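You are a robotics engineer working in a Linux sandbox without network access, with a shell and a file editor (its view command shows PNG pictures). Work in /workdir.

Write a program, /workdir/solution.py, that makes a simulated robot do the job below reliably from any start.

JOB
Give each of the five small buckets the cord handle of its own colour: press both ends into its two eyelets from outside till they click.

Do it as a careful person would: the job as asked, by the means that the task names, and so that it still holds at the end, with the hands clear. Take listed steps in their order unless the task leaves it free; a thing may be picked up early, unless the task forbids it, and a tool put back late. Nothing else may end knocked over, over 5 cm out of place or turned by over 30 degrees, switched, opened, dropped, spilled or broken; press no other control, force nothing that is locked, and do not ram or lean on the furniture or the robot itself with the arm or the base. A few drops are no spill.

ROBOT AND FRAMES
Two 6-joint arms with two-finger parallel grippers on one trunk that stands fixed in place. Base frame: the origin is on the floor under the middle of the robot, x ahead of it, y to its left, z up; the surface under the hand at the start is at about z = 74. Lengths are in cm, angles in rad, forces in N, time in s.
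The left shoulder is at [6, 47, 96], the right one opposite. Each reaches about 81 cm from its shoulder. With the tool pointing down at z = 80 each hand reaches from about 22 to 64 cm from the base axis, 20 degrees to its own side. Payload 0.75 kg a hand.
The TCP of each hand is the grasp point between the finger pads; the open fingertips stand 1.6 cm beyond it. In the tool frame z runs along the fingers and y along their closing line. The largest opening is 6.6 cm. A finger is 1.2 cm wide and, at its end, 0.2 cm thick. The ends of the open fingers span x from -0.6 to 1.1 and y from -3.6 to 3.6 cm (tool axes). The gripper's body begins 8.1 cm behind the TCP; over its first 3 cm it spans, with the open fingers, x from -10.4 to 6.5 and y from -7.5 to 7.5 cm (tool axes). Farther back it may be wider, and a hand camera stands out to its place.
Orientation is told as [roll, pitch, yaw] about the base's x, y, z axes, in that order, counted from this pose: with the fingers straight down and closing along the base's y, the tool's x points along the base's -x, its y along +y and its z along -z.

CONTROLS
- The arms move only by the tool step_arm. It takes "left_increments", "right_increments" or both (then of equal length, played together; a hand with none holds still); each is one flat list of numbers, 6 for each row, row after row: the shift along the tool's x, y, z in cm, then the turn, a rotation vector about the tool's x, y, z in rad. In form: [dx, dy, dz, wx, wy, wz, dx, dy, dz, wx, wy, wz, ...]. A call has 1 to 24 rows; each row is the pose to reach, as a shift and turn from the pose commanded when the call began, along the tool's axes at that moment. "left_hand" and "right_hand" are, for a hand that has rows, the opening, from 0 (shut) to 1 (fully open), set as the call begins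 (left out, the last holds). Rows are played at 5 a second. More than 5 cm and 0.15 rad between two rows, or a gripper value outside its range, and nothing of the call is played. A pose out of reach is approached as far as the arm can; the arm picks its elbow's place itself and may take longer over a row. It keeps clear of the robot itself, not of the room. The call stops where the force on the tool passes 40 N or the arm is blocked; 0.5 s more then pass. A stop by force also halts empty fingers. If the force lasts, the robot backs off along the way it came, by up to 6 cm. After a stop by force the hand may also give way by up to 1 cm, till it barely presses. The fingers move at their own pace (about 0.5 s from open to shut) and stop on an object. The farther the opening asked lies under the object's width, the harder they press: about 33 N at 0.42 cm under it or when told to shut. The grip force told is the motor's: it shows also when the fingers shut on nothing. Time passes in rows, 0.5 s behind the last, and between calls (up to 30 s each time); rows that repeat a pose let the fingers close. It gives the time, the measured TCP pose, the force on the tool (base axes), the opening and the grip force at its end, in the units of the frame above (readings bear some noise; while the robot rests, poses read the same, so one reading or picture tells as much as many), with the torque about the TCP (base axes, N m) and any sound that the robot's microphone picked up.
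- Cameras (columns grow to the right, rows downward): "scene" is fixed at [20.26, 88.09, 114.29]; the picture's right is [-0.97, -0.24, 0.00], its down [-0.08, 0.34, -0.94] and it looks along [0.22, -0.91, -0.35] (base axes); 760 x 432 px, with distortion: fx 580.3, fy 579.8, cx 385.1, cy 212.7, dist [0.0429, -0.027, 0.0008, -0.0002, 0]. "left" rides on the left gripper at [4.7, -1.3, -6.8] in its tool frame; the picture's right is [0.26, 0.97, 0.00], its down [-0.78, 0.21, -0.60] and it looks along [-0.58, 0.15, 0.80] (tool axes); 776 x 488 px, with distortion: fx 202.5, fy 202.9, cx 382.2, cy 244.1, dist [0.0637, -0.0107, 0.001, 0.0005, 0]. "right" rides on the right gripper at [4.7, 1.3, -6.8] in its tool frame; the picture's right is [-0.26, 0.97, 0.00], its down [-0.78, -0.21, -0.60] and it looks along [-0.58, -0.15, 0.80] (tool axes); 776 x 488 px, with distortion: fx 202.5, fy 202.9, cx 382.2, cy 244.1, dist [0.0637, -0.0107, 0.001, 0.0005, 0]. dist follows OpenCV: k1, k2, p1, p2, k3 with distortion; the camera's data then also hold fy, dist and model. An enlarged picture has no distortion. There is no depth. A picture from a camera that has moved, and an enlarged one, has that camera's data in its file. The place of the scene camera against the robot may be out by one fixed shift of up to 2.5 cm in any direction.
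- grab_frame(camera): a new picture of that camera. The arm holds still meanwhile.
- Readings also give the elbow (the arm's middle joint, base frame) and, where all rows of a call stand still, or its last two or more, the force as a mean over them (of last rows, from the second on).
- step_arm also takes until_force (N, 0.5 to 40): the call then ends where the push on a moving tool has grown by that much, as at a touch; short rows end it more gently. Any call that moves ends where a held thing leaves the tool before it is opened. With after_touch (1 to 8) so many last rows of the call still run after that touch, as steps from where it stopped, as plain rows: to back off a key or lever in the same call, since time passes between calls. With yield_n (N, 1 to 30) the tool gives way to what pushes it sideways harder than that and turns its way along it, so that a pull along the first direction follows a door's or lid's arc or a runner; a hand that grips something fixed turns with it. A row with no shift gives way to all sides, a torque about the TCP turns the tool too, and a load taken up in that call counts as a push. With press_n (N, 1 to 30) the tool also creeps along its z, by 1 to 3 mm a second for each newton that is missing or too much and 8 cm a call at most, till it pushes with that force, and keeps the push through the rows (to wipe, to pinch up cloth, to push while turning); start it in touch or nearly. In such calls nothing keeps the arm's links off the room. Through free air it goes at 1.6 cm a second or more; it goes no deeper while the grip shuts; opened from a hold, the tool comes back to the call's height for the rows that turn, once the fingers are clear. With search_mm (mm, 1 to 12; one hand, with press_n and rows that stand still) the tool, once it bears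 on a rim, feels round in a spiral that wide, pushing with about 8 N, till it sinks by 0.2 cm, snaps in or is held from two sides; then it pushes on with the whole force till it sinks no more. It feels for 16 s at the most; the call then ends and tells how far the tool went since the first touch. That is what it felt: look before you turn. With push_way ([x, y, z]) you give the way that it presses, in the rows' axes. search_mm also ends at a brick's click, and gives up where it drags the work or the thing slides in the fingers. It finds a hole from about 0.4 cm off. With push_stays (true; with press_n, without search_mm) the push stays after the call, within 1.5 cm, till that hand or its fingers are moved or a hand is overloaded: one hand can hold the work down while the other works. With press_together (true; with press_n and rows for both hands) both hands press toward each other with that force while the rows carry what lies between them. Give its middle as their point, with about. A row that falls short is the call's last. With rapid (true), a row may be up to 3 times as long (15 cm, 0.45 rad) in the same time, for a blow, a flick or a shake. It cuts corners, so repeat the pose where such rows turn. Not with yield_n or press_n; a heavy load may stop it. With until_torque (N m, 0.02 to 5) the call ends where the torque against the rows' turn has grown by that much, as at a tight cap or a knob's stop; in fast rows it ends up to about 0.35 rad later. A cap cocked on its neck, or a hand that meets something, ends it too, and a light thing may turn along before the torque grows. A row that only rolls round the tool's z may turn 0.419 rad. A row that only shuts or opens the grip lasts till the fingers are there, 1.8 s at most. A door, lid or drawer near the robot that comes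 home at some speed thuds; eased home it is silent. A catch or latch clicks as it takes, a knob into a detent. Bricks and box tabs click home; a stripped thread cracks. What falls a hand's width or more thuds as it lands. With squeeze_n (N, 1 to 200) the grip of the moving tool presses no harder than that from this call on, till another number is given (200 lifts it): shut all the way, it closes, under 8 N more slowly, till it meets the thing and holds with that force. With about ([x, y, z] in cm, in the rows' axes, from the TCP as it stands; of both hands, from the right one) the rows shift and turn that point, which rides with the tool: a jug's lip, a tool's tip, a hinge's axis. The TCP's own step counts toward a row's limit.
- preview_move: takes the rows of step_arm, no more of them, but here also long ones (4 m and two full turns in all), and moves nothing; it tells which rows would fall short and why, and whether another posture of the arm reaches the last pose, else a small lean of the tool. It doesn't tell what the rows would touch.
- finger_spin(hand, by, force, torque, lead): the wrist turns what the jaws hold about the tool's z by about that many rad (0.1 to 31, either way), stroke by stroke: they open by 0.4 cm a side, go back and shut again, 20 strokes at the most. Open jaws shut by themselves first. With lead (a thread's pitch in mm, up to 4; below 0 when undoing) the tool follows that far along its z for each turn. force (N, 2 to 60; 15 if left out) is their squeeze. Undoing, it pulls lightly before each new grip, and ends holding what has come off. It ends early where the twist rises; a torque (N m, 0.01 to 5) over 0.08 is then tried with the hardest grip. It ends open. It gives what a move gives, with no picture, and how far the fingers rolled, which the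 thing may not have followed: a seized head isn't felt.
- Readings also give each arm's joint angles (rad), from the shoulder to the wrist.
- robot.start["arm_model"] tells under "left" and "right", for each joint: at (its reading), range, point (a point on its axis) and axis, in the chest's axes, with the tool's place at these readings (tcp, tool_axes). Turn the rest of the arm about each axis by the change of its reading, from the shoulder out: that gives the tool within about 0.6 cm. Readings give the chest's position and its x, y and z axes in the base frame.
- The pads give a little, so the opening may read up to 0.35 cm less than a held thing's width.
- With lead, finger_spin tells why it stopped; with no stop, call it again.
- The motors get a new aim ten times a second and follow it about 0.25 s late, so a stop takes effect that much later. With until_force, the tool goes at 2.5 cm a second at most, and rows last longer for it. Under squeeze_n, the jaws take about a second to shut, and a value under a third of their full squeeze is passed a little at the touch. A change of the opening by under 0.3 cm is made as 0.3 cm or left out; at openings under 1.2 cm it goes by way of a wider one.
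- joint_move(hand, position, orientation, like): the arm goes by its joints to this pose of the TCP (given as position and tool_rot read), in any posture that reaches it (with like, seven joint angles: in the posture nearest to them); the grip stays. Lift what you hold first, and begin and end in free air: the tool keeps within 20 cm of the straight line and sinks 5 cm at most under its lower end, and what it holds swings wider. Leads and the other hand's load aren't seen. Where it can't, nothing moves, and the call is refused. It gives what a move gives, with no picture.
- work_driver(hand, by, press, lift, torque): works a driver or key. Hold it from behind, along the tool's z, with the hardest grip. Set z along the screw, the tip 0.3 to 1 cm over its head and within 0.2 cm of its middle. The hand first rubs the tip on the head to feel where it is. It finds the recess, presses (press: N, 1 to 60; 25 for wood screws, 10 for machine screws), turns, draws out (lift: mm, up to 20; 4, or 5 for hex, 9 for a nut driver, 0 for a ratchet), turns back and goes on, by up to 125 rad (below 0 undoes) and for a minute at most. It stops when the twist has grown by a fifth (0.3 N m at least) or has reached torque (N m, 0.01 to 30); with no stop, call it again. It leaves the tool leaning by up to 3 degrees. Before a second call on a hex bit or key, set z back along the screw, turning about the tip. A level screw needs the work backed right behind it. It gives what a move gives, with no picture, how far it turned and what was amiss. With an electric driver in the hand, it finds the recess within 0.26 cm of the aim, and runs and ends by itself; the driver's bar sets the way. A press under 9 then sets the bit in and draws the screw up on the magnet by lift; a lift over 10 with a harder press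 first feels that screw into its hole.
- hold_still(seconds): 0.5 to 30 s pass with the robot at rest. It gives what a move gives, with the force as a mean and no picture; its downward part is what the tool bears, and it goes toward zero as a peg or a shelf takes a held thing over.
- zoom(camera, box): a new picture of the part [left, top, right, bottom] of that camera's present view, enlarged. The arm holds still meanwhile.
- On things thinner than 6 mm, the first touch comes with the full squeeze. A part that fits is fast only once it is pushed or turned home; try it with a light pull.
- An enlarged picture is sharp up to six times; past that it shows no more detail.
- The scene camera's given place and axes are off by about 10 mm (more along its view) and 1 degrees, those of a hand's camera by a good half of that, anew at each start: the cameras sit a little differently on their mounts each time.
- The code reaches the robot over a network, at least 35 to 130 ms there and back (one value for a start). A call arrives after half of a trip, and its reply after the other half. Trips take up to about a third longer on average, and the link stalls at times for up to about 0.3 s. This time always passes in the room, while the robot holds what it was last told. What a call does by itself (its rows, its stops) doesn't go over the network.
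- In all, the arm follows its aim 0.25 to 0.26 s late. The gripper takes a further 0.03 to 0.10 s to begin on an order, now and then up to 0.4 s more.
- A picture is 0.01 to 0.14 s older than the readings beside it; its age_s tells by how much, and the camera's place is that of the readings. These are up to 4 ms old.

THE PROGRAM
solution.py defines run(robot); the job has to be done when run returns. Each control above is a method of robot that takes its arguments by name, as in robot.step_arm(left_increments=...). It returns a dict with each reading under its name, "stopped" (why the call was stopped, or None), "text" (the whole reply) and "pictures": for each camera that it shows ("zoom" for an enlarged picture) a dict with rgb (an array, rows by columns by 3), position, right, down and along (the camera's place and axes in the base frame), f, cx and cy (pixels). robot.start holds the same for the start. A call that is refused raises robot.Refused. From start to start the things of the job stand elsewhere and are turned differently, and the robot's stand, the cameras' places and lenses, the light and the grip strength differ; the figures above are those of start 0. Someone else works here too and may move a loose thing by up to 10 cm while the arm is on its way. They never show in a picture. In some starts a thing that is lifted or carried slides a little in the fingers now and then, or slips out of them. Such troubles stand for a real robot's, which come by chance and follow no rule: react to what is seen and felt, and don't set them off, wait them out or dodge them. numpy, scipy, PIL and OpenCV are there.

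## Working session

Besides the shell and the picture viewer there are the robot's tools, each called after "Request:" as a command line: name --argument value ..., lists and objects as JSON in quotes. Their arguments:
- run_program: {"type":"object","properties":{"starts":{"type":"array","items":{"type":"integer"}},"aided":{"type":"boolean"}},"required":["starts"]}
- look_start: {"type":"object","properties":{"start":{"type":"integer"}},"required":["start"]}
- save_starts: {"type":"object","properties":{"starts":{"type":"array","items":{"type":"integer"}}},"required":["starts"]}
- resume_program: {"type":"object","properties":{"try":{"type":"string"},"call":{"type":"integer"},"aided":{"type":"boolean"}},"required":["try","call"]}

Start 0 reads:
time_s: 0.0
left_position: [37.15, 19.27, 101.77]
left_tool_rot: [0.009, 0.009, 0.0]
left_contact_force: [-0.2, -0.2, 0.3]
left_torque: [-0.02, -0.02, 0.0]
left_grip_width: 6.59
left_gripper_force: 0.1
left_joint angles: [0.728, 0.209, 0.0, 1.442, 0.0, 1.504, 0.726]
left_elbow: [14.98, 38.99, 124.11]
right_position: [32.79, -13.33, 103.9]
right_tool_rot: [-0.007, 0.009, 0.001]
right_contact_force: [-0.2, 0.2, -0.7]
right_torque: [0.02, -0.03, 0.02]
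right_grip_width: 6.59
right_gripper_force: 0.0
right_joint angles: [0.897, 0.253, 0.0, 1.307, 0.003, 1.593, 0.895]
right_elbow: [14.3, -36.61, 123.6]
chest position: [0.02, -0.0, 95.99]
chest axes: [[1.0, 0.0, 0.0], [0.0, 1.0, 0.0], [0.0, 0.0, 1.0]]
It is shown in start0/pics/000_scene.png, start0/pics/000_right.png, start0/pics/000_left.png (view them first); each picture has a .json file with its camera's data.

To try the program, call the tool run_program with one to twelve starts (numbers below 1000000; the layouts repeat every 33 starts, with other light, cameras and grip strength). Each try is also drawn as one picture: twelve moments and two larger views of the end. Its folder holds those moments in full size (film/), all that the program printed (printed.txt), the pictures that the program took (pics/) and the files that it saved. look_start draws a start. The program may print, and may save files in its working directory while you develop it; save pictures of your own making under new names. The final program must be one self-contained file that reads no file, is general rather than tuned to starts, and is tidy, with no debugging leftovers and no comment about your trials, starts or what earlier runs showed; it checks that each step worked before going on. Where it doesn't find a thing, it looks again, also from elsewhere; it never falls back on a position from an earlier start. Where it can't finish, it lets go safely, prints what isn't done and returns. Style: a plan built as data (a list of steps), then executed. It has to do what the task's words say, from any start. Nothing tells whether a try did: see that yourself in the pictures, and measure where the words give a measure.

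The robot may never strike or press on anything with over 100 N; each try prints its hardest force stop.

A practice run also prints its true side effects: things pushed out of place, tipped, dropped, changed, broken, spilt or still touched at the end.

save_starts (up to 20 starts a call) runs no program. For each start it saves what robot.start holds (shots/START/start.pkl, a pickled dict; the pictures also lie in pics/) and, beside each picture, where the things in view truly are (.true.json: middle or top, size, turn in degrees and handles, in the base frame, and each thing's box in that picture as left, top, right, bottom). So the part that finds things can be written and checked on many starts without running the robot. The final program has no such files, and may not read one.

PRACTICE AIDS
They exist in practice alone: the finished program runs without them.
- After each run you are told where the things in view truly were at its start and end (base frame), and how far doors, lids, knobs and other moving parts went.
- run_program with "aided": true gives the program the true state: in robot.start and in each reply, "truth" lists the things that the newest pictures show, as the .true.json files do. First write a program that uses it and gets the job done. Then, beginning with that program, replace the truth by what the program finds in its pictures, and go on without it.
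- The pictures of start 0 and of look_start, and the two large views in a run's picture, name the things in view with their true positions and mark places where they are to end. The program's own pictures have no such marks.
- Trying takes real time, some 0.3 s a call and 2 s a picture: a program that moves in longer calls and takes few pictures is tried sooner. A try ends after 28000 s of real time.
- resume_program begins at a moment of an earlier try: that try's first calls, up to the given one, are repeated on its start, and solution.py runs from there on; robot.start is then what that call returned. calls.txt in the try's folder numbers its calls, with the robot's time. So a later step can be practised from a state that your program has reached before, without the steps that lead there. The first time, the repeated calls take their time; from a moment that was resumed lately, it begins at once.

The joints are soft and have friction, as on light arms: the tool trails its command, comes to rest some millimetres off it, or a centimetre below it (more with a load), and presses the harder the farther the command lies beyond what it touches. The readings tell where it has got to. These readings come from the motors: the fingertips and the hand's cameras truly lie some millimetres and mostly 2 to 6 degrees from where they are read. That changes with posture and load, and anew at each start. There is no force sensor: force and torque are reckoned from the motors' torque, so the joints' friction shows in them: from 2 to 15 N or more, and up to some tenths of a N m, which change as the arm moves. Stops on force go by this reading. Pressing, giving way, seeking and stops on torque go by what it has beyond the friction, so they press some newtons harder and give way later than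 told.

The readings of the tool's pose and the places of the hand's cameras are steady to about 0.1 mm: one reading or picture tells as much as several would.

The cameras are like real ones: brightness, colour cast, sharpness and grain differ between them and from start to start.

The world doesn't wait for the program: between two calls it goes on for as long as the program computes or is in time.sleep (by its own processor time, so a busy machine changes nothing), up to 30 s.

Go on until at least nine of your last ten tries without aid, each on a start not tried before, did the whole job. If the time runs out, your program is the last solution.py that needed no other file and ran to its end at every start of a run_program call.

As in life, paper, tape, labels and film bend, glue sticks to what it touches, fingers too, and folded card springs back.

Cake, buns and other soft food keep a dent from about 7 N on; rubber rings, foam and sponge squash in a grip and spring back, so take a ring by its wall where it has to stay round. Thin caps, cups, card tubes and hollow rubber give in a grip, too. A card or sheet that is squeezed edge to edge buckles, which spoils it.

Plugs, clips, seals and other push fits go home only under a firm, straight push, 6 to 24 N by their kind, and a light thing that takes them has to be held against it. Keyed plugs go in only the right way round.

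```bash
cd /workdir; ls -laR . | head -50; cat start0/pics/*.json; nproc; free -g; python3 -V
```

```text
.:
total 16
drwxr-xr-x  4 agent agent 4096 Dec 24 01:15 .
drwxr-xr-x 22 root  root  4096 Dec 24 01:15 ..
drwxr-xr-x  2 agent agent 4096 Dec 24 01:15 pics
drwxr-xr-x  3 agent agent 4096 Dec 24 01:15 start0

./pics:
total 8
drwxr-xr-x 2 agent agent 4096 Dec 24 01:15 .
drwxr-xr-x 4 agent agent 4096 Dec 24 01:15 ..

./start0:
total 12
drwxr-xr-x 3 agent agent 4096 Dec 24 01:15 .
drwxr-xr-x 4 agent agent 4096 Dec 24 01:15 ..
drwxr-xr-x 2 agent agent 4096 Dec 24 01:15 pics

./start0/pics:
total 1472
drwxr-xr-x 2 agent agent   4096 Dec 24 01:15 .
drwxr-xr-x 3 agent agent   4096 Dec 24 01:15 ..
-rw-r--r-- 1 agent agent    273 Jan  1  1970 000_left.json
-rw-r--r-- 1 agent agent 506308 Jan  1  1970 000_left.png
-rw-r--r-- 1 agent agent    275 Jan  1  1970 000_right.json
-rw-r--r-- 1 agent agent 468581 Jan  1  1970 000_right.png
-rw-r--r-- 1 agent agent    274 Jan  1  1970 000_scene.json
-rw-r--r-- 1 agent agent 506557 Jan  1  1970 000_scene.png
{"position": [32.41, 17.95, 108.55], "right": [-0.2559, 0.9667, 0.0114], "down": [0.7814, 0.1999, 0.5911], "along": [0.5691, 0.1602, -0.8065], "f": 202.5, "cx": 382.2, "cy": 244.1, "fy": 202.9, "dist": [0.0637, -0.0107, 0.001, 0.0005, 0], "model": "radial", "age_s": 0.039}{"position": [28.13, -11.94, 110.68], "right": [0.2546, 0.967, -0.0081], "down": [0.7817, -0.2009, 0.5904], "along": [0.5693, -0.1567, -0.8071], "f": 202.5, "cx": 382.2, "cy": 244.1, "fy": 202.9, "dist": [0.0637, -0.0107, 0.001, 0.0005, 0], "model": "radial", "age_s": 0.051}{"position": [20.26, 88.09, 114.29], "right": [-0.9712, -0.2383, 0.0], "down": [-0.083, 0.3384, -0.9373], "along": [0.2234, -0.9103, -0.3484], "f": 580.3, "cx": 385.1, "cy": 212.7, "fy": 579.8, "dist":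 [0.0429, -0.027, 0.0008, -0.0002, 0], "model": "radial", "age_s": 0.033}2
               total        used        free      shared  buff/cache   available
Mem:               3           0           3           0           0           3
Swap:              0           0           0
Python 3.13.15
```

View /workdir/start0/pics/000_scene.png

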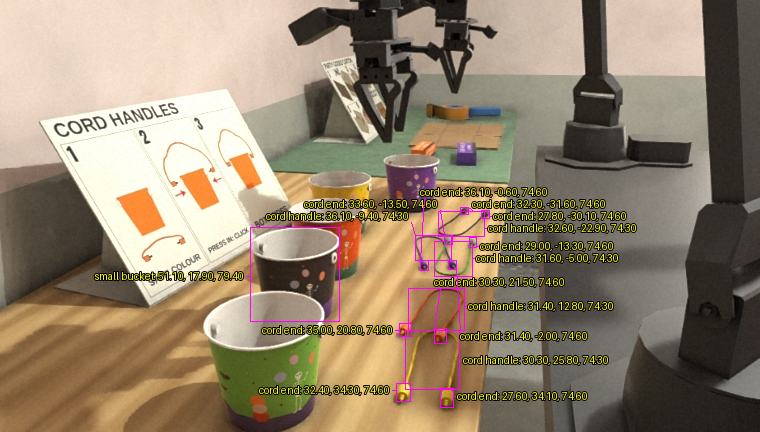

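View /workdir/start0/pics/000_right.png

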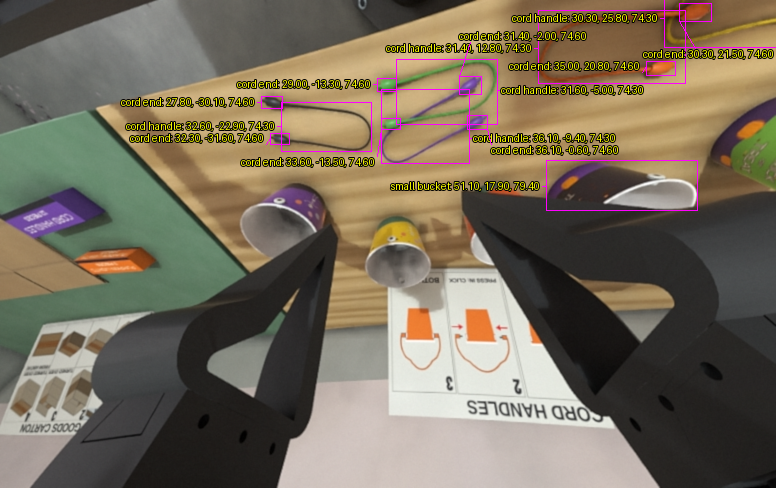

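View /workdir/start0/pics/000_left.png

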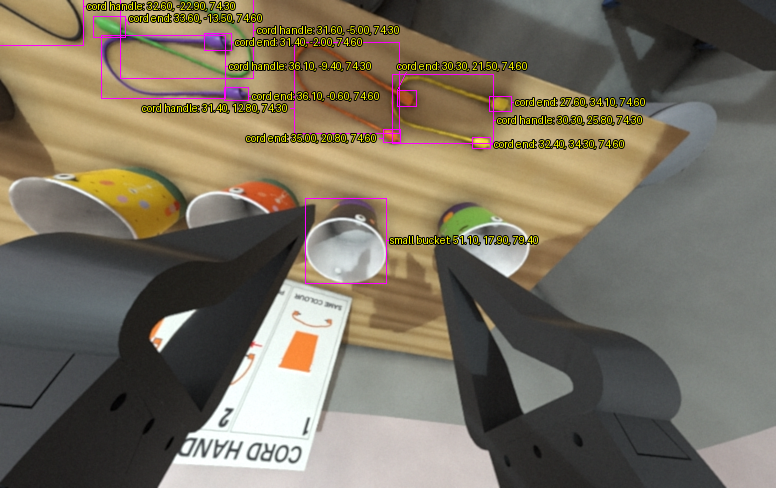

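Request:
save_starts --starts '[0,1,2,3,4,5,6,7,8,9,10,11,12,13,14,15,16,17,18,19]'

```text
shots/0: start.pkl, pics/000_scene.true.json, pics/000_right.true.json, pics/000_left.true.json
shots/1: start.pkl, pics/000_scene.true.json, pics/000_right.true.json, pics/000_left.true.json
shots/2: start.pkl, pics/000_scene.true.json, pics/000_right.true.json, pics/000_left.true.json
shots/3: start.pkl, pics/000_scene.true.json, pics/000_right.true.json, pics/000_left.true.json
shots/4: start.pkl, pics/000_scene.true.json, pics/000_right.true.json, pics/000_left.true.json
shots/5: start.pkl, pics/000_scene.true.json, pics/000_right.true.json, pics/000_left.true.json
shots/6: start.pkl, pics/000_scene.true.json, pics/000_right.true.json, pics/000_left.true.json
shots/7: start.pkl, pics/000_scene.true.json, pics/000_right.true.json, pics/000_left.true.json
shots/8: start.pkl, pics/000_scene.true.json, pics/000_right.true.json, pics/000_left.true.json
shots/9: start.pkl, pics/000_scene.true.json, pics/000_right.true.json, pics/000_left.true.json
shots/10: start.pkl, pics/000_scene.true.json, pics/000_right.true.json, pics/000_left.true.json
shots/11: start.pkl, pics/000_scene.true.json, pics/000_right.true.json, pics/000_left.true.json
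shots/12: start.pkl, pics/000_scene.true.json, pics/000_right.true.json, pics/000_left.true.json
shots/13: start.pkl, pics/000_scene.true.json, pics/000_right.true.json, pics/000_left.true.json
shots/14: start.pkl, pics/000_scene.true.json, pics/000_right.true.json, pics/000_left.true.json
shots/15: start.pkl, pics/000_scene.true.json, pics/000_right.true.json, pics/000_left.true.json
shots/16: start.pkl, pics/000_scene.true.json, pics/000_right.true.json, pics/000_left.true.json
shots/17: start.pkl, pics/000_scene.true.json, pics/000_right.true.json, pics/000_left.true.json
shots/18: start.pkl, pics/000_scene.true.json, pics/000_right.true.json, pics/000_left.true.json
shots/19: start.pkl, pics/000_scene.true.json, pics/000_right.true.json, pics/000_left.true.json
```

```bash
cd /workdir; ls shots/0/pics; cat shots/0/pics/000_scene.true.json; echo; python3 -c "
import pickle
d=pickle.load(open('shots/0/start.pkl','rb'))
for k,v in d.items():
    if k=='pictures':
        for c,p in v.items(): print(c,{a:(b if a!='rgb' else b.shape) for a,b in p.items()})
    else: print(k,repr(v))
"; pip list 2>/dev/null
```

```text
000_left.json
000_left.png
000_left.true.json
000_right.json
000_right.png
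000_right.true.json
000_scene.json
000_scene.png
000_scene.true.json
{"time_s": 0.0, "things": [{"name": "cord handle", "centre": [31.6, -5.0, 74.3], "corners": [[29.1, -12.0, 74.6], [33.7, -12.2, 74.6], [33.6, 0.4, 74.2], [30.0, 0.6, 74.2]], "top_z": 74.6, "box": [434, 241, 472, 276]}, {"name": "cord end", "centre": [29.0, -13.3, 74.6], "size": [1.3, 1.3, 2.7], "yaw": -2.0, "tilt": 90, "foot_top_z": [73.9, 75.3], "box": [469, 237, 476, 247]}, {"name": "cord end", "centre": [33.6, -13.5, 74.6], "size": [1.3, 1.3, 2.7], "yaw": 178.0, "tilt": 90, "foot_top_z": [73.9, 75.3], "box": [444, 235, 452, 244]}, {"name": "cord handle", "centre": [32.6, -22.9, 74.3], "corners": [[28.2, -29.0, 74.6], [32.7, -30.4, 74.6], [36.0, -18.2, 74.2], [32.6, -17.1, 74.2]], "top_z": 74.6, "box": [438, 211, 484, 236]}, {"name": "cord end", "centre": [27.8, -30.1, 74.6], "size": [1.3, 1.3, 2.7], "yaw": -16.0, "tilt": 90, "foot_top_z": [74.0, 75.3], "box": [481, 210, 489, 218]}, {"name": "cord end", "centre": [32.3, -31.6, 74.6], "size": [1.3, 1.3, 2.7], "yaw": 160.0, "tilt": 90, "foot_top_z": [74.0, 75.3], "box": [460, 207, 468, 214]}, {"name": "cord handle", "centre": [31.4, 12.8, 74.3], "corners": [[28.9, 7.6, 74.2], [32.4, 7.1, 74.2], [34.8, 19.5, 74.6], [30.1, 20.2, 74.6]], "top_z": 74.6, "box": [408, 288, 464, 330]}, {"name": "cord end", "centre": [30.3, 21.5, 74.6], "size": [1.3, 1.3, 2.7], "yaw": -6.0, "tilt": 90, "foot_top_z": [74.0, 75.3], "box": [434, 328, 446, 343]}, {"name": "cord end", "centre": [35.0, 20.8, 74.6], "size": [1.3, 1.3, 2.7], "yaw": 169.0, "tilt": 90, "foot_top_z": [74.0, 75.3], "box": [399, 323, 411, 336]}, {"name": "cord handle", "centre": [30.3, 25.8, 74.3], "corners": [[27.7, 32.9, 74.6], [28.6, 20.3, 74.2], [32.2, 20.4, 74.2], [32.5, 33.0, 74.6]], "top_z": 74.6, "box":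 [405, 330, 459, 389]}, {"name": "cord end", "centre": [27.6, 34.1, 74.6], "size": [1.3, 1.3, 2.7], "yaw": 4.0, "tilt": 90, "foot_top_z": [74.0, 75.3], "box": [440, 388, 453, 407]}, {"name": "cord end", "centre": [32.4, 34.3, 74.6], "size": [1.3, 1.3, 2.7], "yaw": 179.0, "tilt": 90, "foot_top_z": [74.0, 75.3], "box": [396, 383, 410, 401]}, {"name": "cord handle", "centre": [36.1, -9.4, 74.3], "corners": [[31.8, -3.2, 74.6], [35.9, -15.2, 74.2], [39.3, -14.2, 74.2], [36.4, -1.8, 74.6]], "top_z": 74.6, "box": [415, 235, 451, 260]}, {"name": "cord end", "centre": [31.4, -2.0, 74.6], "size": [1.3, 1.3, 2.7], "yaw": 18.0, "tilt": 90, "foot_top_z": [74.0, 75.3], "box": [448, 260, 456, 269]}, {"name": "cord end", "centre": [36.1, -0.6, 74.6], "size": [1.3, 1.3, 2.7], "yaw": -166.0, "tilt": 90, "foot_top_z": [74.0, 75.3], "box": [420, 260, 428, 270]}, {"name": "small bucket", "centre": [51.1, 17.9, 79.4], "size": [11.8, 12.0, 10.7], "yaw": -99.0, "tilt": 0, "foot_top_z": [74.0, 84.7], "box": [250, 227, 339, 321]}]}
stopped None
text 'time_s: 0.0\nleft_position: [37.15, 19.27, 101.77]\nleft_tool_rot: [0.009, 0.009, 0.0]\nleft_contact_force: [-0.2, -0.2, 0.3]\nleft_torque: [-0.02, -0.02, 0.0]\nleft_grip_width: 6.59\nleft_gripper_force: 0.1\nleft_joint angles: [0.728, 0.209, 0.0, 1.442, 0.0, 1.504, 0.726]\nleft_elbow: [14.98, 38.99, 124.11]\nright_position: [32.79, -13.33, 103.9]\nright_tool_rot: [-0.007, 0.009, 0.001]\nright_contact_force: [-0.2, 0.2, -0.7]\nright_torque: [0.02, -0.03, 0.02]\nright_grip_width: 6.59\nright_gripper_force: 0.0\nright_joint angles: [0.897, 0.253, 0.0, 1.307, 0.003, 1.593, 0.895]\nright_elbow: [14.3, -36.61, 123.6]\nchest position: [0.02, -0.0, 95.99]\nchest axes: [[1.0, 0.0, 0.0], [0.0, 1.0, 0.0], [0.0, 0.0, 1.0]]'
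time_s 0.0
left_position [37.15, 19.27, 101.77]
left_tool_rot [0.009, 0.009, 0.0]
left_contact_force [-0.2, -0.2, 0.3]
left_torque [-0.02, -0.02, 0.0]
left_grip_width 6.59
left_gripper_force 0.1
left_joint angles [0.728, 0.209, 0.0, 1.442, 0.0, 1.504, 0.726]
left_elbow [14.98, 38.99, 124.11]
right_position [32.79, -13.33, 103.9]
right_tool_rot [-0.007, 0.009, 0.001]
right_contact_force [-0.2, 0.2, -0.7]
right_torque [0.02, -0.03, 0.02]
right_grip_width 6.59
right_gripper_force 0.0
right_joint angles [0.897, 0.253, 0.0, 1.307, 0.003, 1.593, 0.895]
right_elbow [14.3, -36.61, 123.6]
chest position [0.02, -0.0, 95.99]
chest axes [[1.0, 0.0, 0.0], [0.0, 1.0, 0.0], [0.0, 0.0, 1.0]]
scene {'position': array([ 20.26,  88.09, 114.29]), 'right': array([-0.9712, -0.2383,  0.    ]), 'down': array([-0.083 ,  0.3384, -0.9373]), 'along': array([ 0.2234, -0.9103, -0.3484]), 'f': 580.3, 'cx': 385.1, 'cy': 212.7, 'fy': 579.8, 'dist': array([ 0.0429, -0.027 ,  0.0008, -0.0002,  0.    ]), 'model': 'radial', 'age_s': 0.033, 'rgb': (432, 760, 3)}
right {'position': array([ 28.13, -11.94, 110.68]), 'right': array([ 0.2546,  0.967 , -0.0081]), 'down': array([ 0.7817, -0.2009,  0.5904]), 'along': array([ 0.5693, -0.1567, -0.8071]), 'f': 202.5, 'cx': 382.2, 'cy': 244.1, 'fy': 202.9, 'dist': array([ 0.0637, -0.0107,  0.001 ,  0.0005,  0.    ]), 'model': 'radial', 'age_s': 0.051, 'rgb': (488, 776, 3)}
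left {'position': array([ 32.41,  17.95, 108.55]), 'right': array([-0.2559,  0.9667,  0.0114]), 'down': array([0.7814, 0.1999, 0.5911]), 'along': array([ 0.5691,  0.1602, -0.8065]), 'f': 202.5, 'cx': 382.2, 'cy': 244.1, 'fy': 202.9, 'dist': array([ 0.0637, -0.0107,  0.001 ,  0.0005,  0.    ]), 'model': 'radial', 'age_s': 0.039, 'rgb': (488, 776, 3)}
arm_model {'left': {'at': [0.7271, 0.20857, 0.0, 1.44182, 0.00035, 1.50378, 0.72588], 'range': [[-3.05433, 3.05433], [-1.81514, 1.22173], [0.0, 0.0], [0.03491, 3.10669], [-3.05433, 3.05433], [-1.8326, 2.19911], [-3.05433, 3.05433]], 'point': [[6.0, 47.0, -4.8], [6.0, 47.0, 0.0], [6.0, 47.0, 0.0], [14.99, 39.0, 28.12], [29.89, 25.74, 26.53], [37.33, 19.12, 25.73], [37.23, 19.2, 15.26]], 'axis': [[0.0, 0.0, -1.0], [0.6648, 0.747, 0.0], [0.0, 0.0, 0.0], [0.6648, 0.747, 0.0], [-0.7447, 0.6627, 0.0795], [0.6648, 0.7471, -0.0003], [0.0096, -0.0081, 0.9999]], 'slides': [False, False, False, False, False, False, False], 'tcp': [37.15, 19.28, 5.76], 'tool_axes': [[-1.0, 0.0005, 0.0088], [0.0005, 1.0, 0.0081], [-0.0088, 0.0081, -0.9999]]}, 'right': {'at': [0.8978, 0.25307, 0.0, 1.30708, 0.00314, 1.59279, 0.89623], 'range': [[-3.05433, 3.05433], [-1.81514, 1.22173], [0.0, 0.0], [0.03491, 3.10669], [-3.05433, 3.05433], [-1.8326, 2.19911], [-3.05433, 3.05433]], 'point': [[6.0, -47.0, -4.81], [6.0, -47.0, 0.0], [6.0, -47.0, 0.0], [14.27, -36.62, 27.55], [26.74, -20.98, 27.77], [32.97, -13.16, 27.88], [32.87, -13.23, 17.4]], 'axis': [[0.0, 0.0, 1.0], [-0.782, 0.6233, 0.0], [0.0, 0.0, 0.0], [-0.782, 0.6233, 0.0], [0.6232, 0.782, 0.0107], [-0.782, 0.6233, 0.0031], [-0.0095, -0.0069, -0.9999]], 'slides': [False, False, False, False, False, False, False], 'tcp': [32.79, -13.3, 7.9], 'tool_axes': [[-1.0, -0.0009, 0.0087], [-0.001, 1.0, -0.0069],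 [-0.0087, -0.0069, -0.9999]]}}
```

Request:
save_starts --starts '[20,21,22,23,24,25,26,27,28,29,30,31,32]'

```text
shots/20: start.pkl, pics/000_scene.true.json, pics/000_right.true.json, pics/000_left.true.json
shots/21: start.pkl, pics/000_scene.true.json, pics/000_right.true.json, pics/000_left.true.json
shots/22: start.pkl, pics/000_scene.true.json, pics/000_right.true.json, pics/000_left.true.json
shots/23: start.pkl, pics/000_scene.true.json, pics/000_right.true.json, pics/000_left.true.json
shots/24: start.pkl, pics/000_scene.true.json, pics/000_right.true.json, pics/000_left.true.json
shots/25: start.pkl, pics/000_scene.true.json, pics/000_right.true.json, pics/000_left.true.json
shots/26: start.pkl, pics/000_scene.true.json, pics/000_right.true.json, pics/000_left.true.json
shots/27: start.pkl, pics/000_scene.true.json, pics/000_right.true.json, pics/000_left.true.json
shots/28: start.pkl, pics/000_scene.true.json, pics/000_right.true.json, pics/000_left.true.json
shots/29: start.pkl, pics/000_scene.true.json, pics/000_right.true.json, pics/000_left.true.json
shots/30: start.pkl, pics/000_scene.true.json, pics/000_right.true.json, pics/000_left.true.json
shots/31: start.pkl, pics/000_scene.true.json, pics/000_right.true.json, pics/000_left.true.json
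shots/32: start.pkl, pics/000_scene.true.json, pics/000_right.true.json, pics/000_left.true.json
```

```bash
cd /workdir; mkdir -p dev; cat > dev/mont.py <<'E'
import pickle,numpy as np,cv2,sys
cam=sys.argv[1]; ids=[int(a) for a in sys.argv[3:]]; sc=float(sys.argv[2])
ims=[]
for i in ids:
    d=pickle.load(open(f'shots/{i}/start.pkl','rb'))
    im=cv2.resize(d['pictures'][cam]['rgb'][...,::-1].copy(),None,fx=sc,fy=sc,interpolation=cv2.INTER_AREA)
    cv2.putText(im,str(i),(5,20),0,0.7,(0,0,255),2); ims.append(im)
n=3
while len(ims)%n: ims.append(ims[0]*0)
cv2.imwrite('dev/m.jpg',np.vstack([np.hstack(ims[i:i+n]) for i in range(0,len(ims),n)]))
E
python3 dev/mont.py scene 0.8 1 2 3 4 5 6 7 8 9 10 11 12
python3 - <<'E'
import json,pickle
for i in range(33):
    T={}
    for c in ('scene','left','right'):
        for t in json.load(open(f'shots/{i}/pics/000_{c}.true.json'))['things']:
            T[(t['name'],tuple(t.get('centre',[0])))]=t
    d=pickle.load(open(f'shots/{i}/start.pkl','rb'))
    e=[t['centre'] for t in T.values() if t['name']=='cord end']
    print(i,d['pictures']['scene']['position'],d['chest position'],len(e),'x',min(a[0] for a in e),max(a[0] for a in e),'y',min(a[1] for a in e),max(a[1] for a in e),[(t['name'],t['centre'],t['size'],t['yaw']) for t in T.values() if not t['name'].startswith('cord')])
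E
```

```text
0 [ 20.26  88.09 114.29] [0.02, -0.0, 95.99] 10 x 27.6 36.1 y -31.6 34.3 [('small bucket', [51.1, 17.9, 79.4], [11.8, 12.0, 10.7], -99.0)]
1 [ 33.6  109.87 166.13] [-0.0, -0.02, 95.99] 10 x 33.6 46.7 y -32.9 43.5 [('small bucket', [58.7, 28.9, 79.4], [11.8, 12.0, 10.7], -106.0)]
2 [ 29.82 -77.79 117.9 ] [-0.02, 0.01, 96.0] 10 x 22.7 35.0 y -24.6 36.5 [('small bucket', [53.0, -10.1, 79.4], [11.8, 12.0, 10.7], -84.0)]
3 [ 17.11  91.31 140.44] [0.01, 0.02, 96.0] 10 x 24.7 35.7 y -30.0 59.3 [('small bucket', [47.7, -4.1, 79.4], [11.8, 12.0, 10.7], -73.0)]
4 [ 30.84  90.22 121.08] [0.0, -0.01, 96.01] 10 x 33.0 47.0 y -41.1 46.5 [('small bucket', [54.6, -9.7, 79.4], [11.8, 12.0, 10.7], -93.0)]
5 [ 17.86  84.65 114.75] [0.01, -0.0, 95.99] 10 x 27.6 40.7 y -43.5 35.7 [('small bucket', [51.5, -11.2, 79.4], [11.8, 12.0, 10.7], -88.0)]
6 [ 19.03  89.67 110.83] [-0.0, -0.02, 96.0] 10 x 29.8 42.5 y -43.3 33.1 [('small bucket', [53.0, 20.3, 79.4], [11.8, 12.0, 10.7], -93.0)]
7 [  2.07 -70.86 194.62] [-0.01, 0.0, 95.99] 10 x 33.9 50.6 y -43.1 34.2 [('small bucket', [56.1, -10.9, 79.4], [11.8, 12.0, 10.7], -90.0)]
8 [  6.1   30.22 210.12] [-0.0, 0.01, 96.02] 10 x 32.8 44.5 y -35.8 45.2 [('small bucket', [55.2, 14.1, 79.4], [11.8, 12.0, 10.7], -91.0)]
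9 [ 25.24 106.2  168.3 ] [0.01, 0.01, 95.99] 10 x 32.4 46.0 y -29.6 42.8 [('small bucket', [58.3, -19.8, 79.4], [11.8, 12.0, 10.7], -90.0)]
10 [ 13.3   82.03 124.65] [0.0, 0.02, 96.02] 10 x 32.0 57.0 y -27.5 36.9 [('small bucket', [55.6, -11.7, 79.4], [11.8, 12.0, 10.7], -89.0)]
11 [ 15.54 -94.75 105.65] [0.01, -0.0, 96.01] 10 x 24.7 38.0 y -46.4 23.9 [('small bucket', [50.9, -22.6, 79.4], [11.8, 12.0, 10.7], -80.0)]
12 [ 19.3   79.52 114.17] [-0.01, 0.0, 96.0] 10 x 21.7 42.0 y -48.3 35.9 [('small bucket', [52.2, 15.4, 79.4], [11.8, 12.0, 10.7], -114.0)]
13 [ 31.32  72.27 159.89] [0.02, -0.0, 96.0] 10 x 31.0 41.1 y -34.7 51.7 [('small bucket', [52.4, -12.1, 79.4], [11.8, 12.0, 10.7], -80.0)]
14 [  9.41 -75.1  117.91] [-0.0, -0.0, 95.99] 10 x 27.7 44.9 y -27.8 46.6 [('small bucket', [54.0, -12.6, 79.4], [11.8, 12.0, 10.7], -94.0)]
15 [ -7.86 -17.47 213.37] [0.01, -0.0, 96.0] 10 x 36.7 42.8 y -46.4 51.2 [('small bucket', [54.5, 22.1, 79.4], [11.8, 12.0, 10.7], -103.0)]
16 [  4.24 -77.2  118.54] [0.0, -0.01, 95.99] 10 x 26.8 39.1 y -37.6 43.6 [('small bucket', [50.0, -12.3, 79.4], [11.8, 12.0, 10.7], -90.0)]
17 [  8.51  86.21 106.16] [0.01, -0.02, 95.99] 9 x 28.6 43.9 y -43.4 43.7 [('small bucket', [44.2, 39.2, 79.4], [11.8, 12.0, 10.7], -70.0), ('small bucket', [51.5, 3.0, 79.4], [11.8, 12.0, 10.7], -86.0)]
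18 [ 21.06 -97.29 155.85] [-0.0, -0.01, 96.01] 10 x 33.4 41.8 y -34.7 49.5 [('small bucket', [59.4, 29.3, 79.4], [11.8, 12.0, 10.7], -95.0)]
19 [  7.55 105.7  171.52] [0.02, 0.01, 96.0] 10 x 27.8 38.8 y -31.5 52.7 [('small bucket', [51.0, 28.0, 79.4], [11.8, 12.0, 10.7], -89.0)]
20 [ 29.91 -18.46 180.75] [0.01, -0.02, 96.02] 10 x 36.9 47.9 y -46.4 39.0 [('small bucket', [56.2, 16.9, 79.4], [11.8, 12.0, 10.7], -98.0)]
21 [-13.89 109.   156.4 ] [0.0, -0.0, 96.0] 10 x 21.9 38.0 y -30.7 49.4 [('small bucket', [48.3, -13.2, 79.4], [11.8, 12.0, 10.7], -94.0)]
22 [ 10.6  -73.31 150.11] [0.02, 0.0, 95.99] 9 x 29.8 45.6 y -51.2 41.9 [('small bucket', [42.9, 30.8, 79.4], [11.8, 12.0, 10.7], -89.0), ('small bucket', [56.1, 14.9, 79.4], [11.8, 12.0, 10.7], -77.0)]
23 [ 16.93  82.91 109.92] [-0.0, -0.0, 96.0] 10 x 27.7 39.5 y -42.0 37.3 [('small bucket', [51.9, -19.2, 79.4], [11.8, 12.0, 10.7], -76.0)]
24 [ 41.93  78.27 141.78] [-0.01, 0.0, 95.99] 10 x 33.2 44.2 y -34.8 32.2 [('small bucket', [55.6, -14.6, 79.4], [11.8, 12.0, 10.7], -88.0)]
25 [  6.62  68.78 192.6 ] [-0.0, 0.0, 96.0] 10 x 24.3 41.9 y -41.8 37.1 [('small bucket', [49.2, -13.1, 79.4], [11.8, 12.0, 10.7], -70.0)]
26 [ 28.35  95.79 111.71] [0.01, 0.01, 95.99] 10 x 32.7 45.6 y -32.2 51.6 [('small bucket', [60.2, -9.3, 79.4], [11.8, 12.0, 10.7], -81.0)]
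27 [ 30.67  89.18 116.64] [-0.01, -0.0, 95.99] 10 x 28.0 44.8 y -37.0 45.3 [('small bucket', [55.1, -12.4, 79.4], [11.8, 12.0, 10.7], -84.0)]
28 [ 29.08  93.   118.86] [0.0, 0.0, 95.99] 10 x 21.7 36.3 y -25.3 43.2 [('small bucket', [51.0, -10.5, 79.4], [11.8, 12.0, 10.7], -85.0)]
29 [  4.27   6.64 215.55] [0.01, 0.0, 96.02] 10 x 28.5 54.6 y -45.9 36.7 [('small bucket', [52.2, 11.8, 79.4], [11.8, 12.0, 10.7], -88.0)]
30 [ 15.4  -81.91 119.29] [-0.0, -0.01, 96.0] 10 x 29.7 49.1 y -33.6 43.8 [('small bucket', [55.3, 15.7, 79.4], [11.8, 12.0, 10.7], -86.0)]
31 [ 13.93 -89.15 157.99] [0.0, 0.0, 95.99] 10 x 27.4 45.1 y -16.0 50.3 [('small bucket', [56.9, -2.5, 79.4], [11.8, 12.0, 10.7], -74.0)]
32 [ 30.82 -74.22 145.52] [-0.0, 0.0, 96.0] 10 x 31.3 38.8 y -41.8 45.6 [('small bucket', [52.1, 16.8, 79.4], [11.8, 12.0, 10.7], -99.0)]
```

View /workdir/dev/m.jpg

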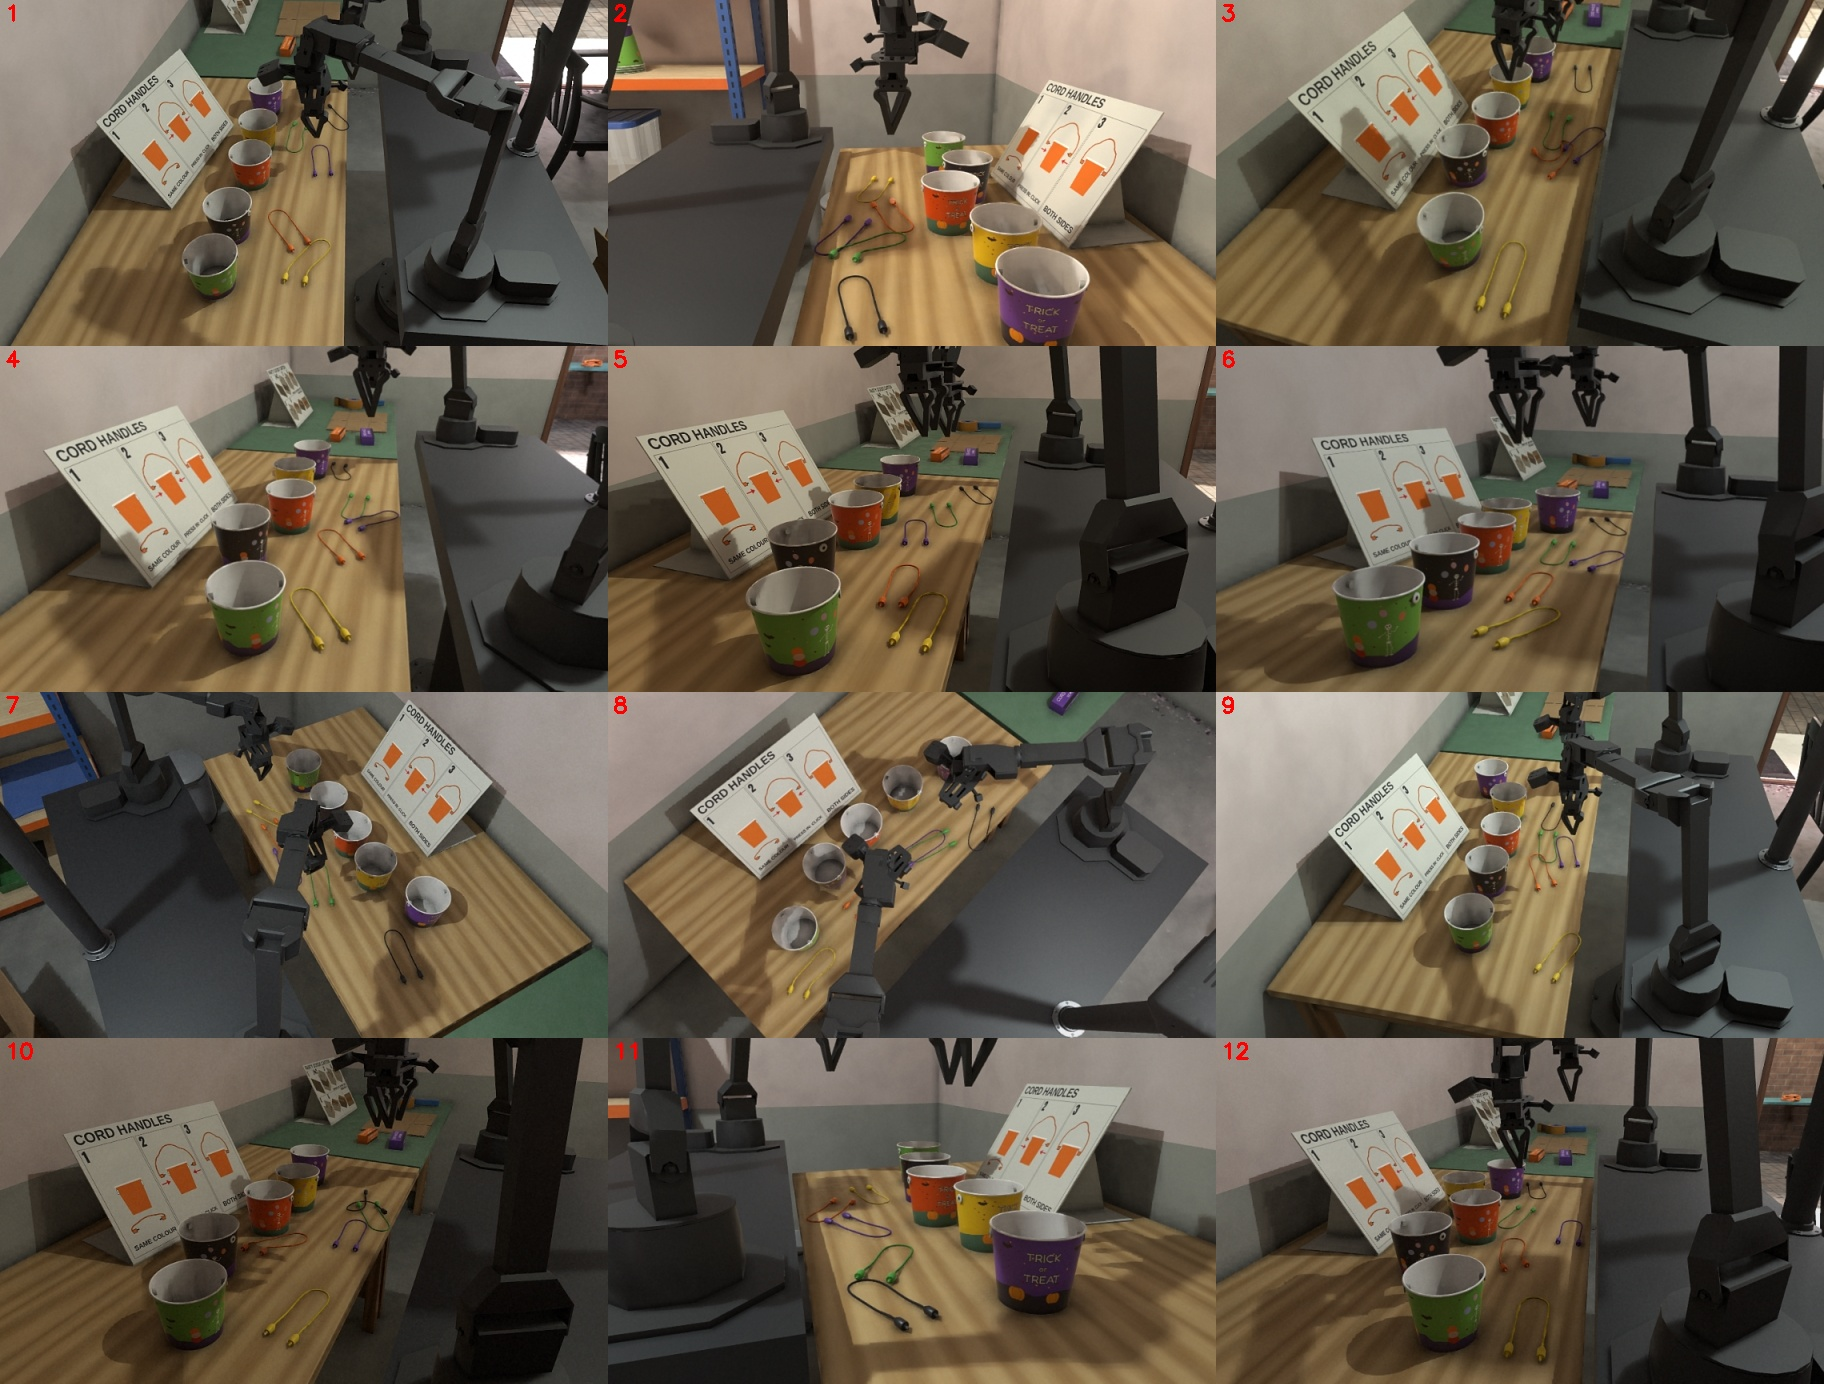

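```bash
cd /workdir; cat > dev/base.py <<'E'
import numpy as np, cv2, pickle, time, os
from scipy.spatial.transform import Rotation as Rot
R0=np.diag([-1.,1,-1])
def rpy2R(r): return Rot.from_euler('xyz',r).as_matrix()@R0
def R2rpy(R): return Rot.from_matrix(R@R0.T).as_euler('xyz')
class B:
    def __init__(s,robot):
        s.r=robot; s.last=robot.start
        s.cmd={h:s.pose(h) for h in('left','right')}
        s.n=0
    def pose(s,h): return np.array(s.last[h+'_position'],float),rpy2R(s.last[h+'_tool_rot'])
    def show(s,h,tag=''):
        l=s.last
        print(tag,h,'t',l['time_s'],'cmd',s.cmd[h][0].round(2),R2rpy(s.cmd[h][1]).round(3),'pos',l[h+'_position'],l[h+'_tool_rot'],'F',l[h+'_contact_force'],'w',l[h+'_grip_width'],l['stopped'])
    def move(s,h,p,R=None,hand=None,step=3.,rstep=.12,hold=0,**kw):
        p0,Ra=s.cmd[h]; R=Ra if R is None else R
        p=np.array(p,float)
        w=Rot.from_matrix(Ra.T@R).as_rotvec(); d=Ra.T@(p-p0)
        n=max(1,int(np.ceil(max(np.linalg.norm(d)/step,np.linalg.norm(w)/rstep))))
        if n>22:
            s.move(h,(p0+p)/2,Ra@Rot.from_rotvec(w/2).as_matrix(),hand,step,rstep,0,**kw)
            return s.move(h,p,R,hand,step,rstep,hold,**kw)
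        rows=[np.r_[d,w]*min(1,(i+1)/n) for i in range(n+hold)]
        a={h+'_increments':[float(x) for x in np.concatenate(rows)]}
        if hand is not None:a[h+'_hand']=hand
        s.last=s.r.step_arm(**a,**kw); s.cmd[h]=(p,R)
        return s.last
    def snap(s,cam,name,box=None):
        r=s.r.grab_frame(camera=cam) if box is None else s.r.zoom(camera=cam,box=box)
        pic=list(r['pictures'].values())[0]
        pickle.dump(dict(pic=pic,read={k:v for k,v in s.last.items() if k!='pictures'},truth=r.get('truth')),open(name+'.pkl','wb'))
        return pic
E
cat dev/base.py > solution.py; cat >> solution.py <<'E'
def run(robot):
    b=B(robot)
    print(os.getcwd())
    r=b.move('left',[30,34,84]); b.show('left')
    print(r['text']); print(list(r.keys()), list(r['pictures'].keys()))
    r=robot.grab_frame(camera='left'); print(r['text']); print(list(r.keys()))
    r=robot.zoom(camera='left',box=[300,100,480,220]); print(r['text']); print({k:(v if k!='rgb' else v.shape) for k,v in r['pictures']['zoom'].items()})
    b.move('left',[30,34,78.5]); b.show('left')
    b.snap('left','a1'); b.snap('left','a2',[290,110,480,300])
    b.move('left',[30,34,92]); b.show('left')
    b.move('left',[41,18.5,88]); b.show('left')
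    b.move('left',[41,18.5,83],hand=0.2); b.show('left')
    b.snap('left','a3'); b.snap('left','a4',[290,170,480,360])
    b.move('left',[41,18.5,83],hand=1); b.show('left')
    b.snap('left','a5'); b.snap('left','a6',[290,230,480,400])
    b.snap('scene','a7',[40,80,330,320])
    b.snap('scene','a8')
    b.snap('scene','a9',[380,360,480,420])
    for t in b.last.get('truth',[]): print(t)
E
```

```text
(no output)
```

Request:
run_program --starts '[0]' --aided true

```text
start 0: the program ran to its end; ended at 11 s after 17 calls; force stops 0; side effects: none; picture: runs/003_start0/film.png
truly, at the start (base frame, cm): cord handle middle [31.6, -5.0, 74.3]; cord end middle [29.0, -13.3, 74.6], turned -2.0 degrees; cord end middle [33.6, -13.5, 74.6], turned 178.0 degrees; cord handle middle [32.6, -22.9, 74.3]; cord end middle [27.8, -30.1, 74.6], turned -16.0 degrees; cord end middle [32.3, -31.6, 74.6], turned 160.0 degrees; cord handle middle [31.4, 12.8, 74.3]; cord end middle [30.3, 21.5, 74.6], turned -6.0 degrees; cord end middle [35.0, 20.8, 74.6], turned 169.0 degrees; cord handle middle [30.3, 25.8, 74.3]; cord end middle [27.6, 34.1, 74.6], turned 4.0 degrees; cord end middle [32.4, 34.3, 74.6], turned 179.0 degrees; cord handle middle [36.1, -9.4, 74.3]; cord end middle [31.4, -2.0, 74.6], turned 18.0 degrees; cord end middle [36.1, -0.6, 74.6], turned -166.0 degrees; small bucket middle [51.1, 17.9, 79.4], turned -99.0 degrees
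truly, at the end (base frame, cm): cord handle middle [31.6, -5.0, 74.3]; cord end middle [29.0, -13.3, 74.6], turned -2.0 degrees; cord end middle [33.6, -13.5, 74.6], turned 178.0 degrees; cord handle middle [32.6, -22.9, 74.3]; cord end middle [27.8, -30.1, 74.6], turned -16.0 degrees; cord end middle [32.3, -31.6, 74.6], turned 160.0 degrees; cord handle middle [31.4, 12.8, 74.3]; cord end middle [30.3, 21.5, 74.6], turned -6.0 degrees; cord end middle [35.0, 20.8, 74.6], turned 169.0 degrees; cord handle middle [30.3, 25.8, 74.3]; cord end middle [27.6, 34.1, 74.6], turned 4.0 degrees; cord end middle [32.4, 34.3, 74.6], turned 179.0 degrees; cord handle middle [36.1, -9.4, 74.3]; cord end middle [31.4, -2.0, 74.6], turned 18.0 degrees; cord end middle [36.1, -0.6, 74.6], turned -166.0 degrees; small bucket middle [51.1, 17.9, 79.4], turned -99.0 degrees
41.  18.5 83. ] [0.009 0.009 0.   ] pos [41.25, 18.25, 83.79] [-0.002, 0.004, 0.002] F [1.6, -0.3, 1.4] w 1.37 None
 left t 10.4 cmd [41.  18.5 83. ] [0.009 0.009 0.   ] pos [41.2, 18.29, 83.54] [-0.002, 0.002, 0.002] F [0.8, -0.2, 1.5] w 6.59 None
{'name': 'cord handle', 'centre': [31.6, -5.0, 74.3], 'corners': [[29.1, -12.0, 74.6], [33.7, -12.2, 74.6], [33.6, 0.4, 74.2], [30.0, 0.6, 74.2]], 'top_z': 74.6}
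{'name': 'cord end', 'centre': [29.0, -13.3, 74.6], 'size': [1.3, 1.3, 2.7], 'yaw': -2.0, 'tilt': 90, 'foot_top_z': [73.9, 75.3]}
{'name': 'cord end', 'centre': [33.6, -13.5, 74.6], 'size': [1.3, 1.3, 2.7], 'yaw': 178.0, 'tilt': 90, 'foot_top_z': [73.9, 75.3]}
{'name': 'cord handle', 'centre': [32.6, -22.9, 74.3], 'corners': [[28.2, -29.0, 74.6], [32.7, -30.4, 74.6], [36.0, -18.2, 74.2], [32.6, -17.1, 74.2]], 'top_z': 74.6}
{'name': 'cord end', 'centre': [27.8, -30.1, 74.6], 'size': [1.3, 1.3, 2.7], 'yaw': -16.0, 'tilt': 90, 'foot_top_z': [74.0, 75.3]}
{'name': 'cord end', 'centre': [32.3, -31.6, 74.6], 'size': [1.3, 1.3, 2.7], 'yaw': 160.0, 'tilt': 90, 'foot_top_z': [74.0, 75.3]}
{'name': 'cord handle', 'centre': [31.4, 12.8, 74.3], 'corners': [[28.9, 7.6, 74.2], [32.4, 7.1, 74.2], [34.8, 19.5, 74.6], [30.1, 20.2, 74.6]], 'top_z': 74.6}
{'name': 'cord end', 'centre': [30.3, 21.5, 74.6], 'size': [1.3, 1.3, 2.7], 'yaw': -6.0, 'tilt': 90, 'foot_top_z': [74.0, 75.3]}
{'name': 'cord end', 'centre': [35.0, 20.8, 74.6], 'size': [1.3, 1.3, 2.7], 'yaw': 169.0, 'tilt': 90, 'foot_top_z': [74.0, 75.3]}
{'name': 'cord handle', 'centre': [30.3, 25.8, 74.3], 'corners': [[27.7, 32.9, 74.6], [28.6, 20.3, 74.2], [32.2, 20.4, 74.2], [32.5, 33.0, 74.6]], 'top_z': 74.6}
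{'name': 'cord end', 'centre': [27.6, 34.1, 74.6], 'size': [1.3, 1.3, 2.7], 'yaw': 4.0, 'tilt': 90, 'foot_top_z': [74.0, 75.3]}
{'name': 'cord end', 'centre': [32.4, 34.3, 74.6], 'size': [1.3, 1.3, 2.7], 'yaw': 179.0, 'tilt': 90, 'foot_top_z': [74.0, 75.3]}
{'name': 'cord handle', 'centre': [36.1, -9.4, 74.3], 'corners': [[31.8, -3.2, 74.6], [35.9, -15.2, 74.2], [39.3, -14.2, 74.2], [36.4, -1.8, 74.6]], 'top_z': 74.6}
{'name': 'cord end', 'centre': [31.4, -2.0, 74.6], 'size': [1.3, 1.3, 2.7], 'yaw': 18.0, 'tilt': 90, 'foot_top_z': [74.0, 75.3]}
{'name': 'cord end', 'centre': [36.1, -0.6, 74.6], 'size': [1.3, 1.3, 2.7], 'yaw': -166.0, 'tilt': 90, 'foot_top_z': [74.0, 75.3]}
{'name': 'small bucket', 'centre': [51.1, 17.9, 79.4], 'size': [11.8, 12.0, 10.7], 'yaw': -99.0, 'tilt': 0, 'foot_top_z': [74.0, 84.7]}
```

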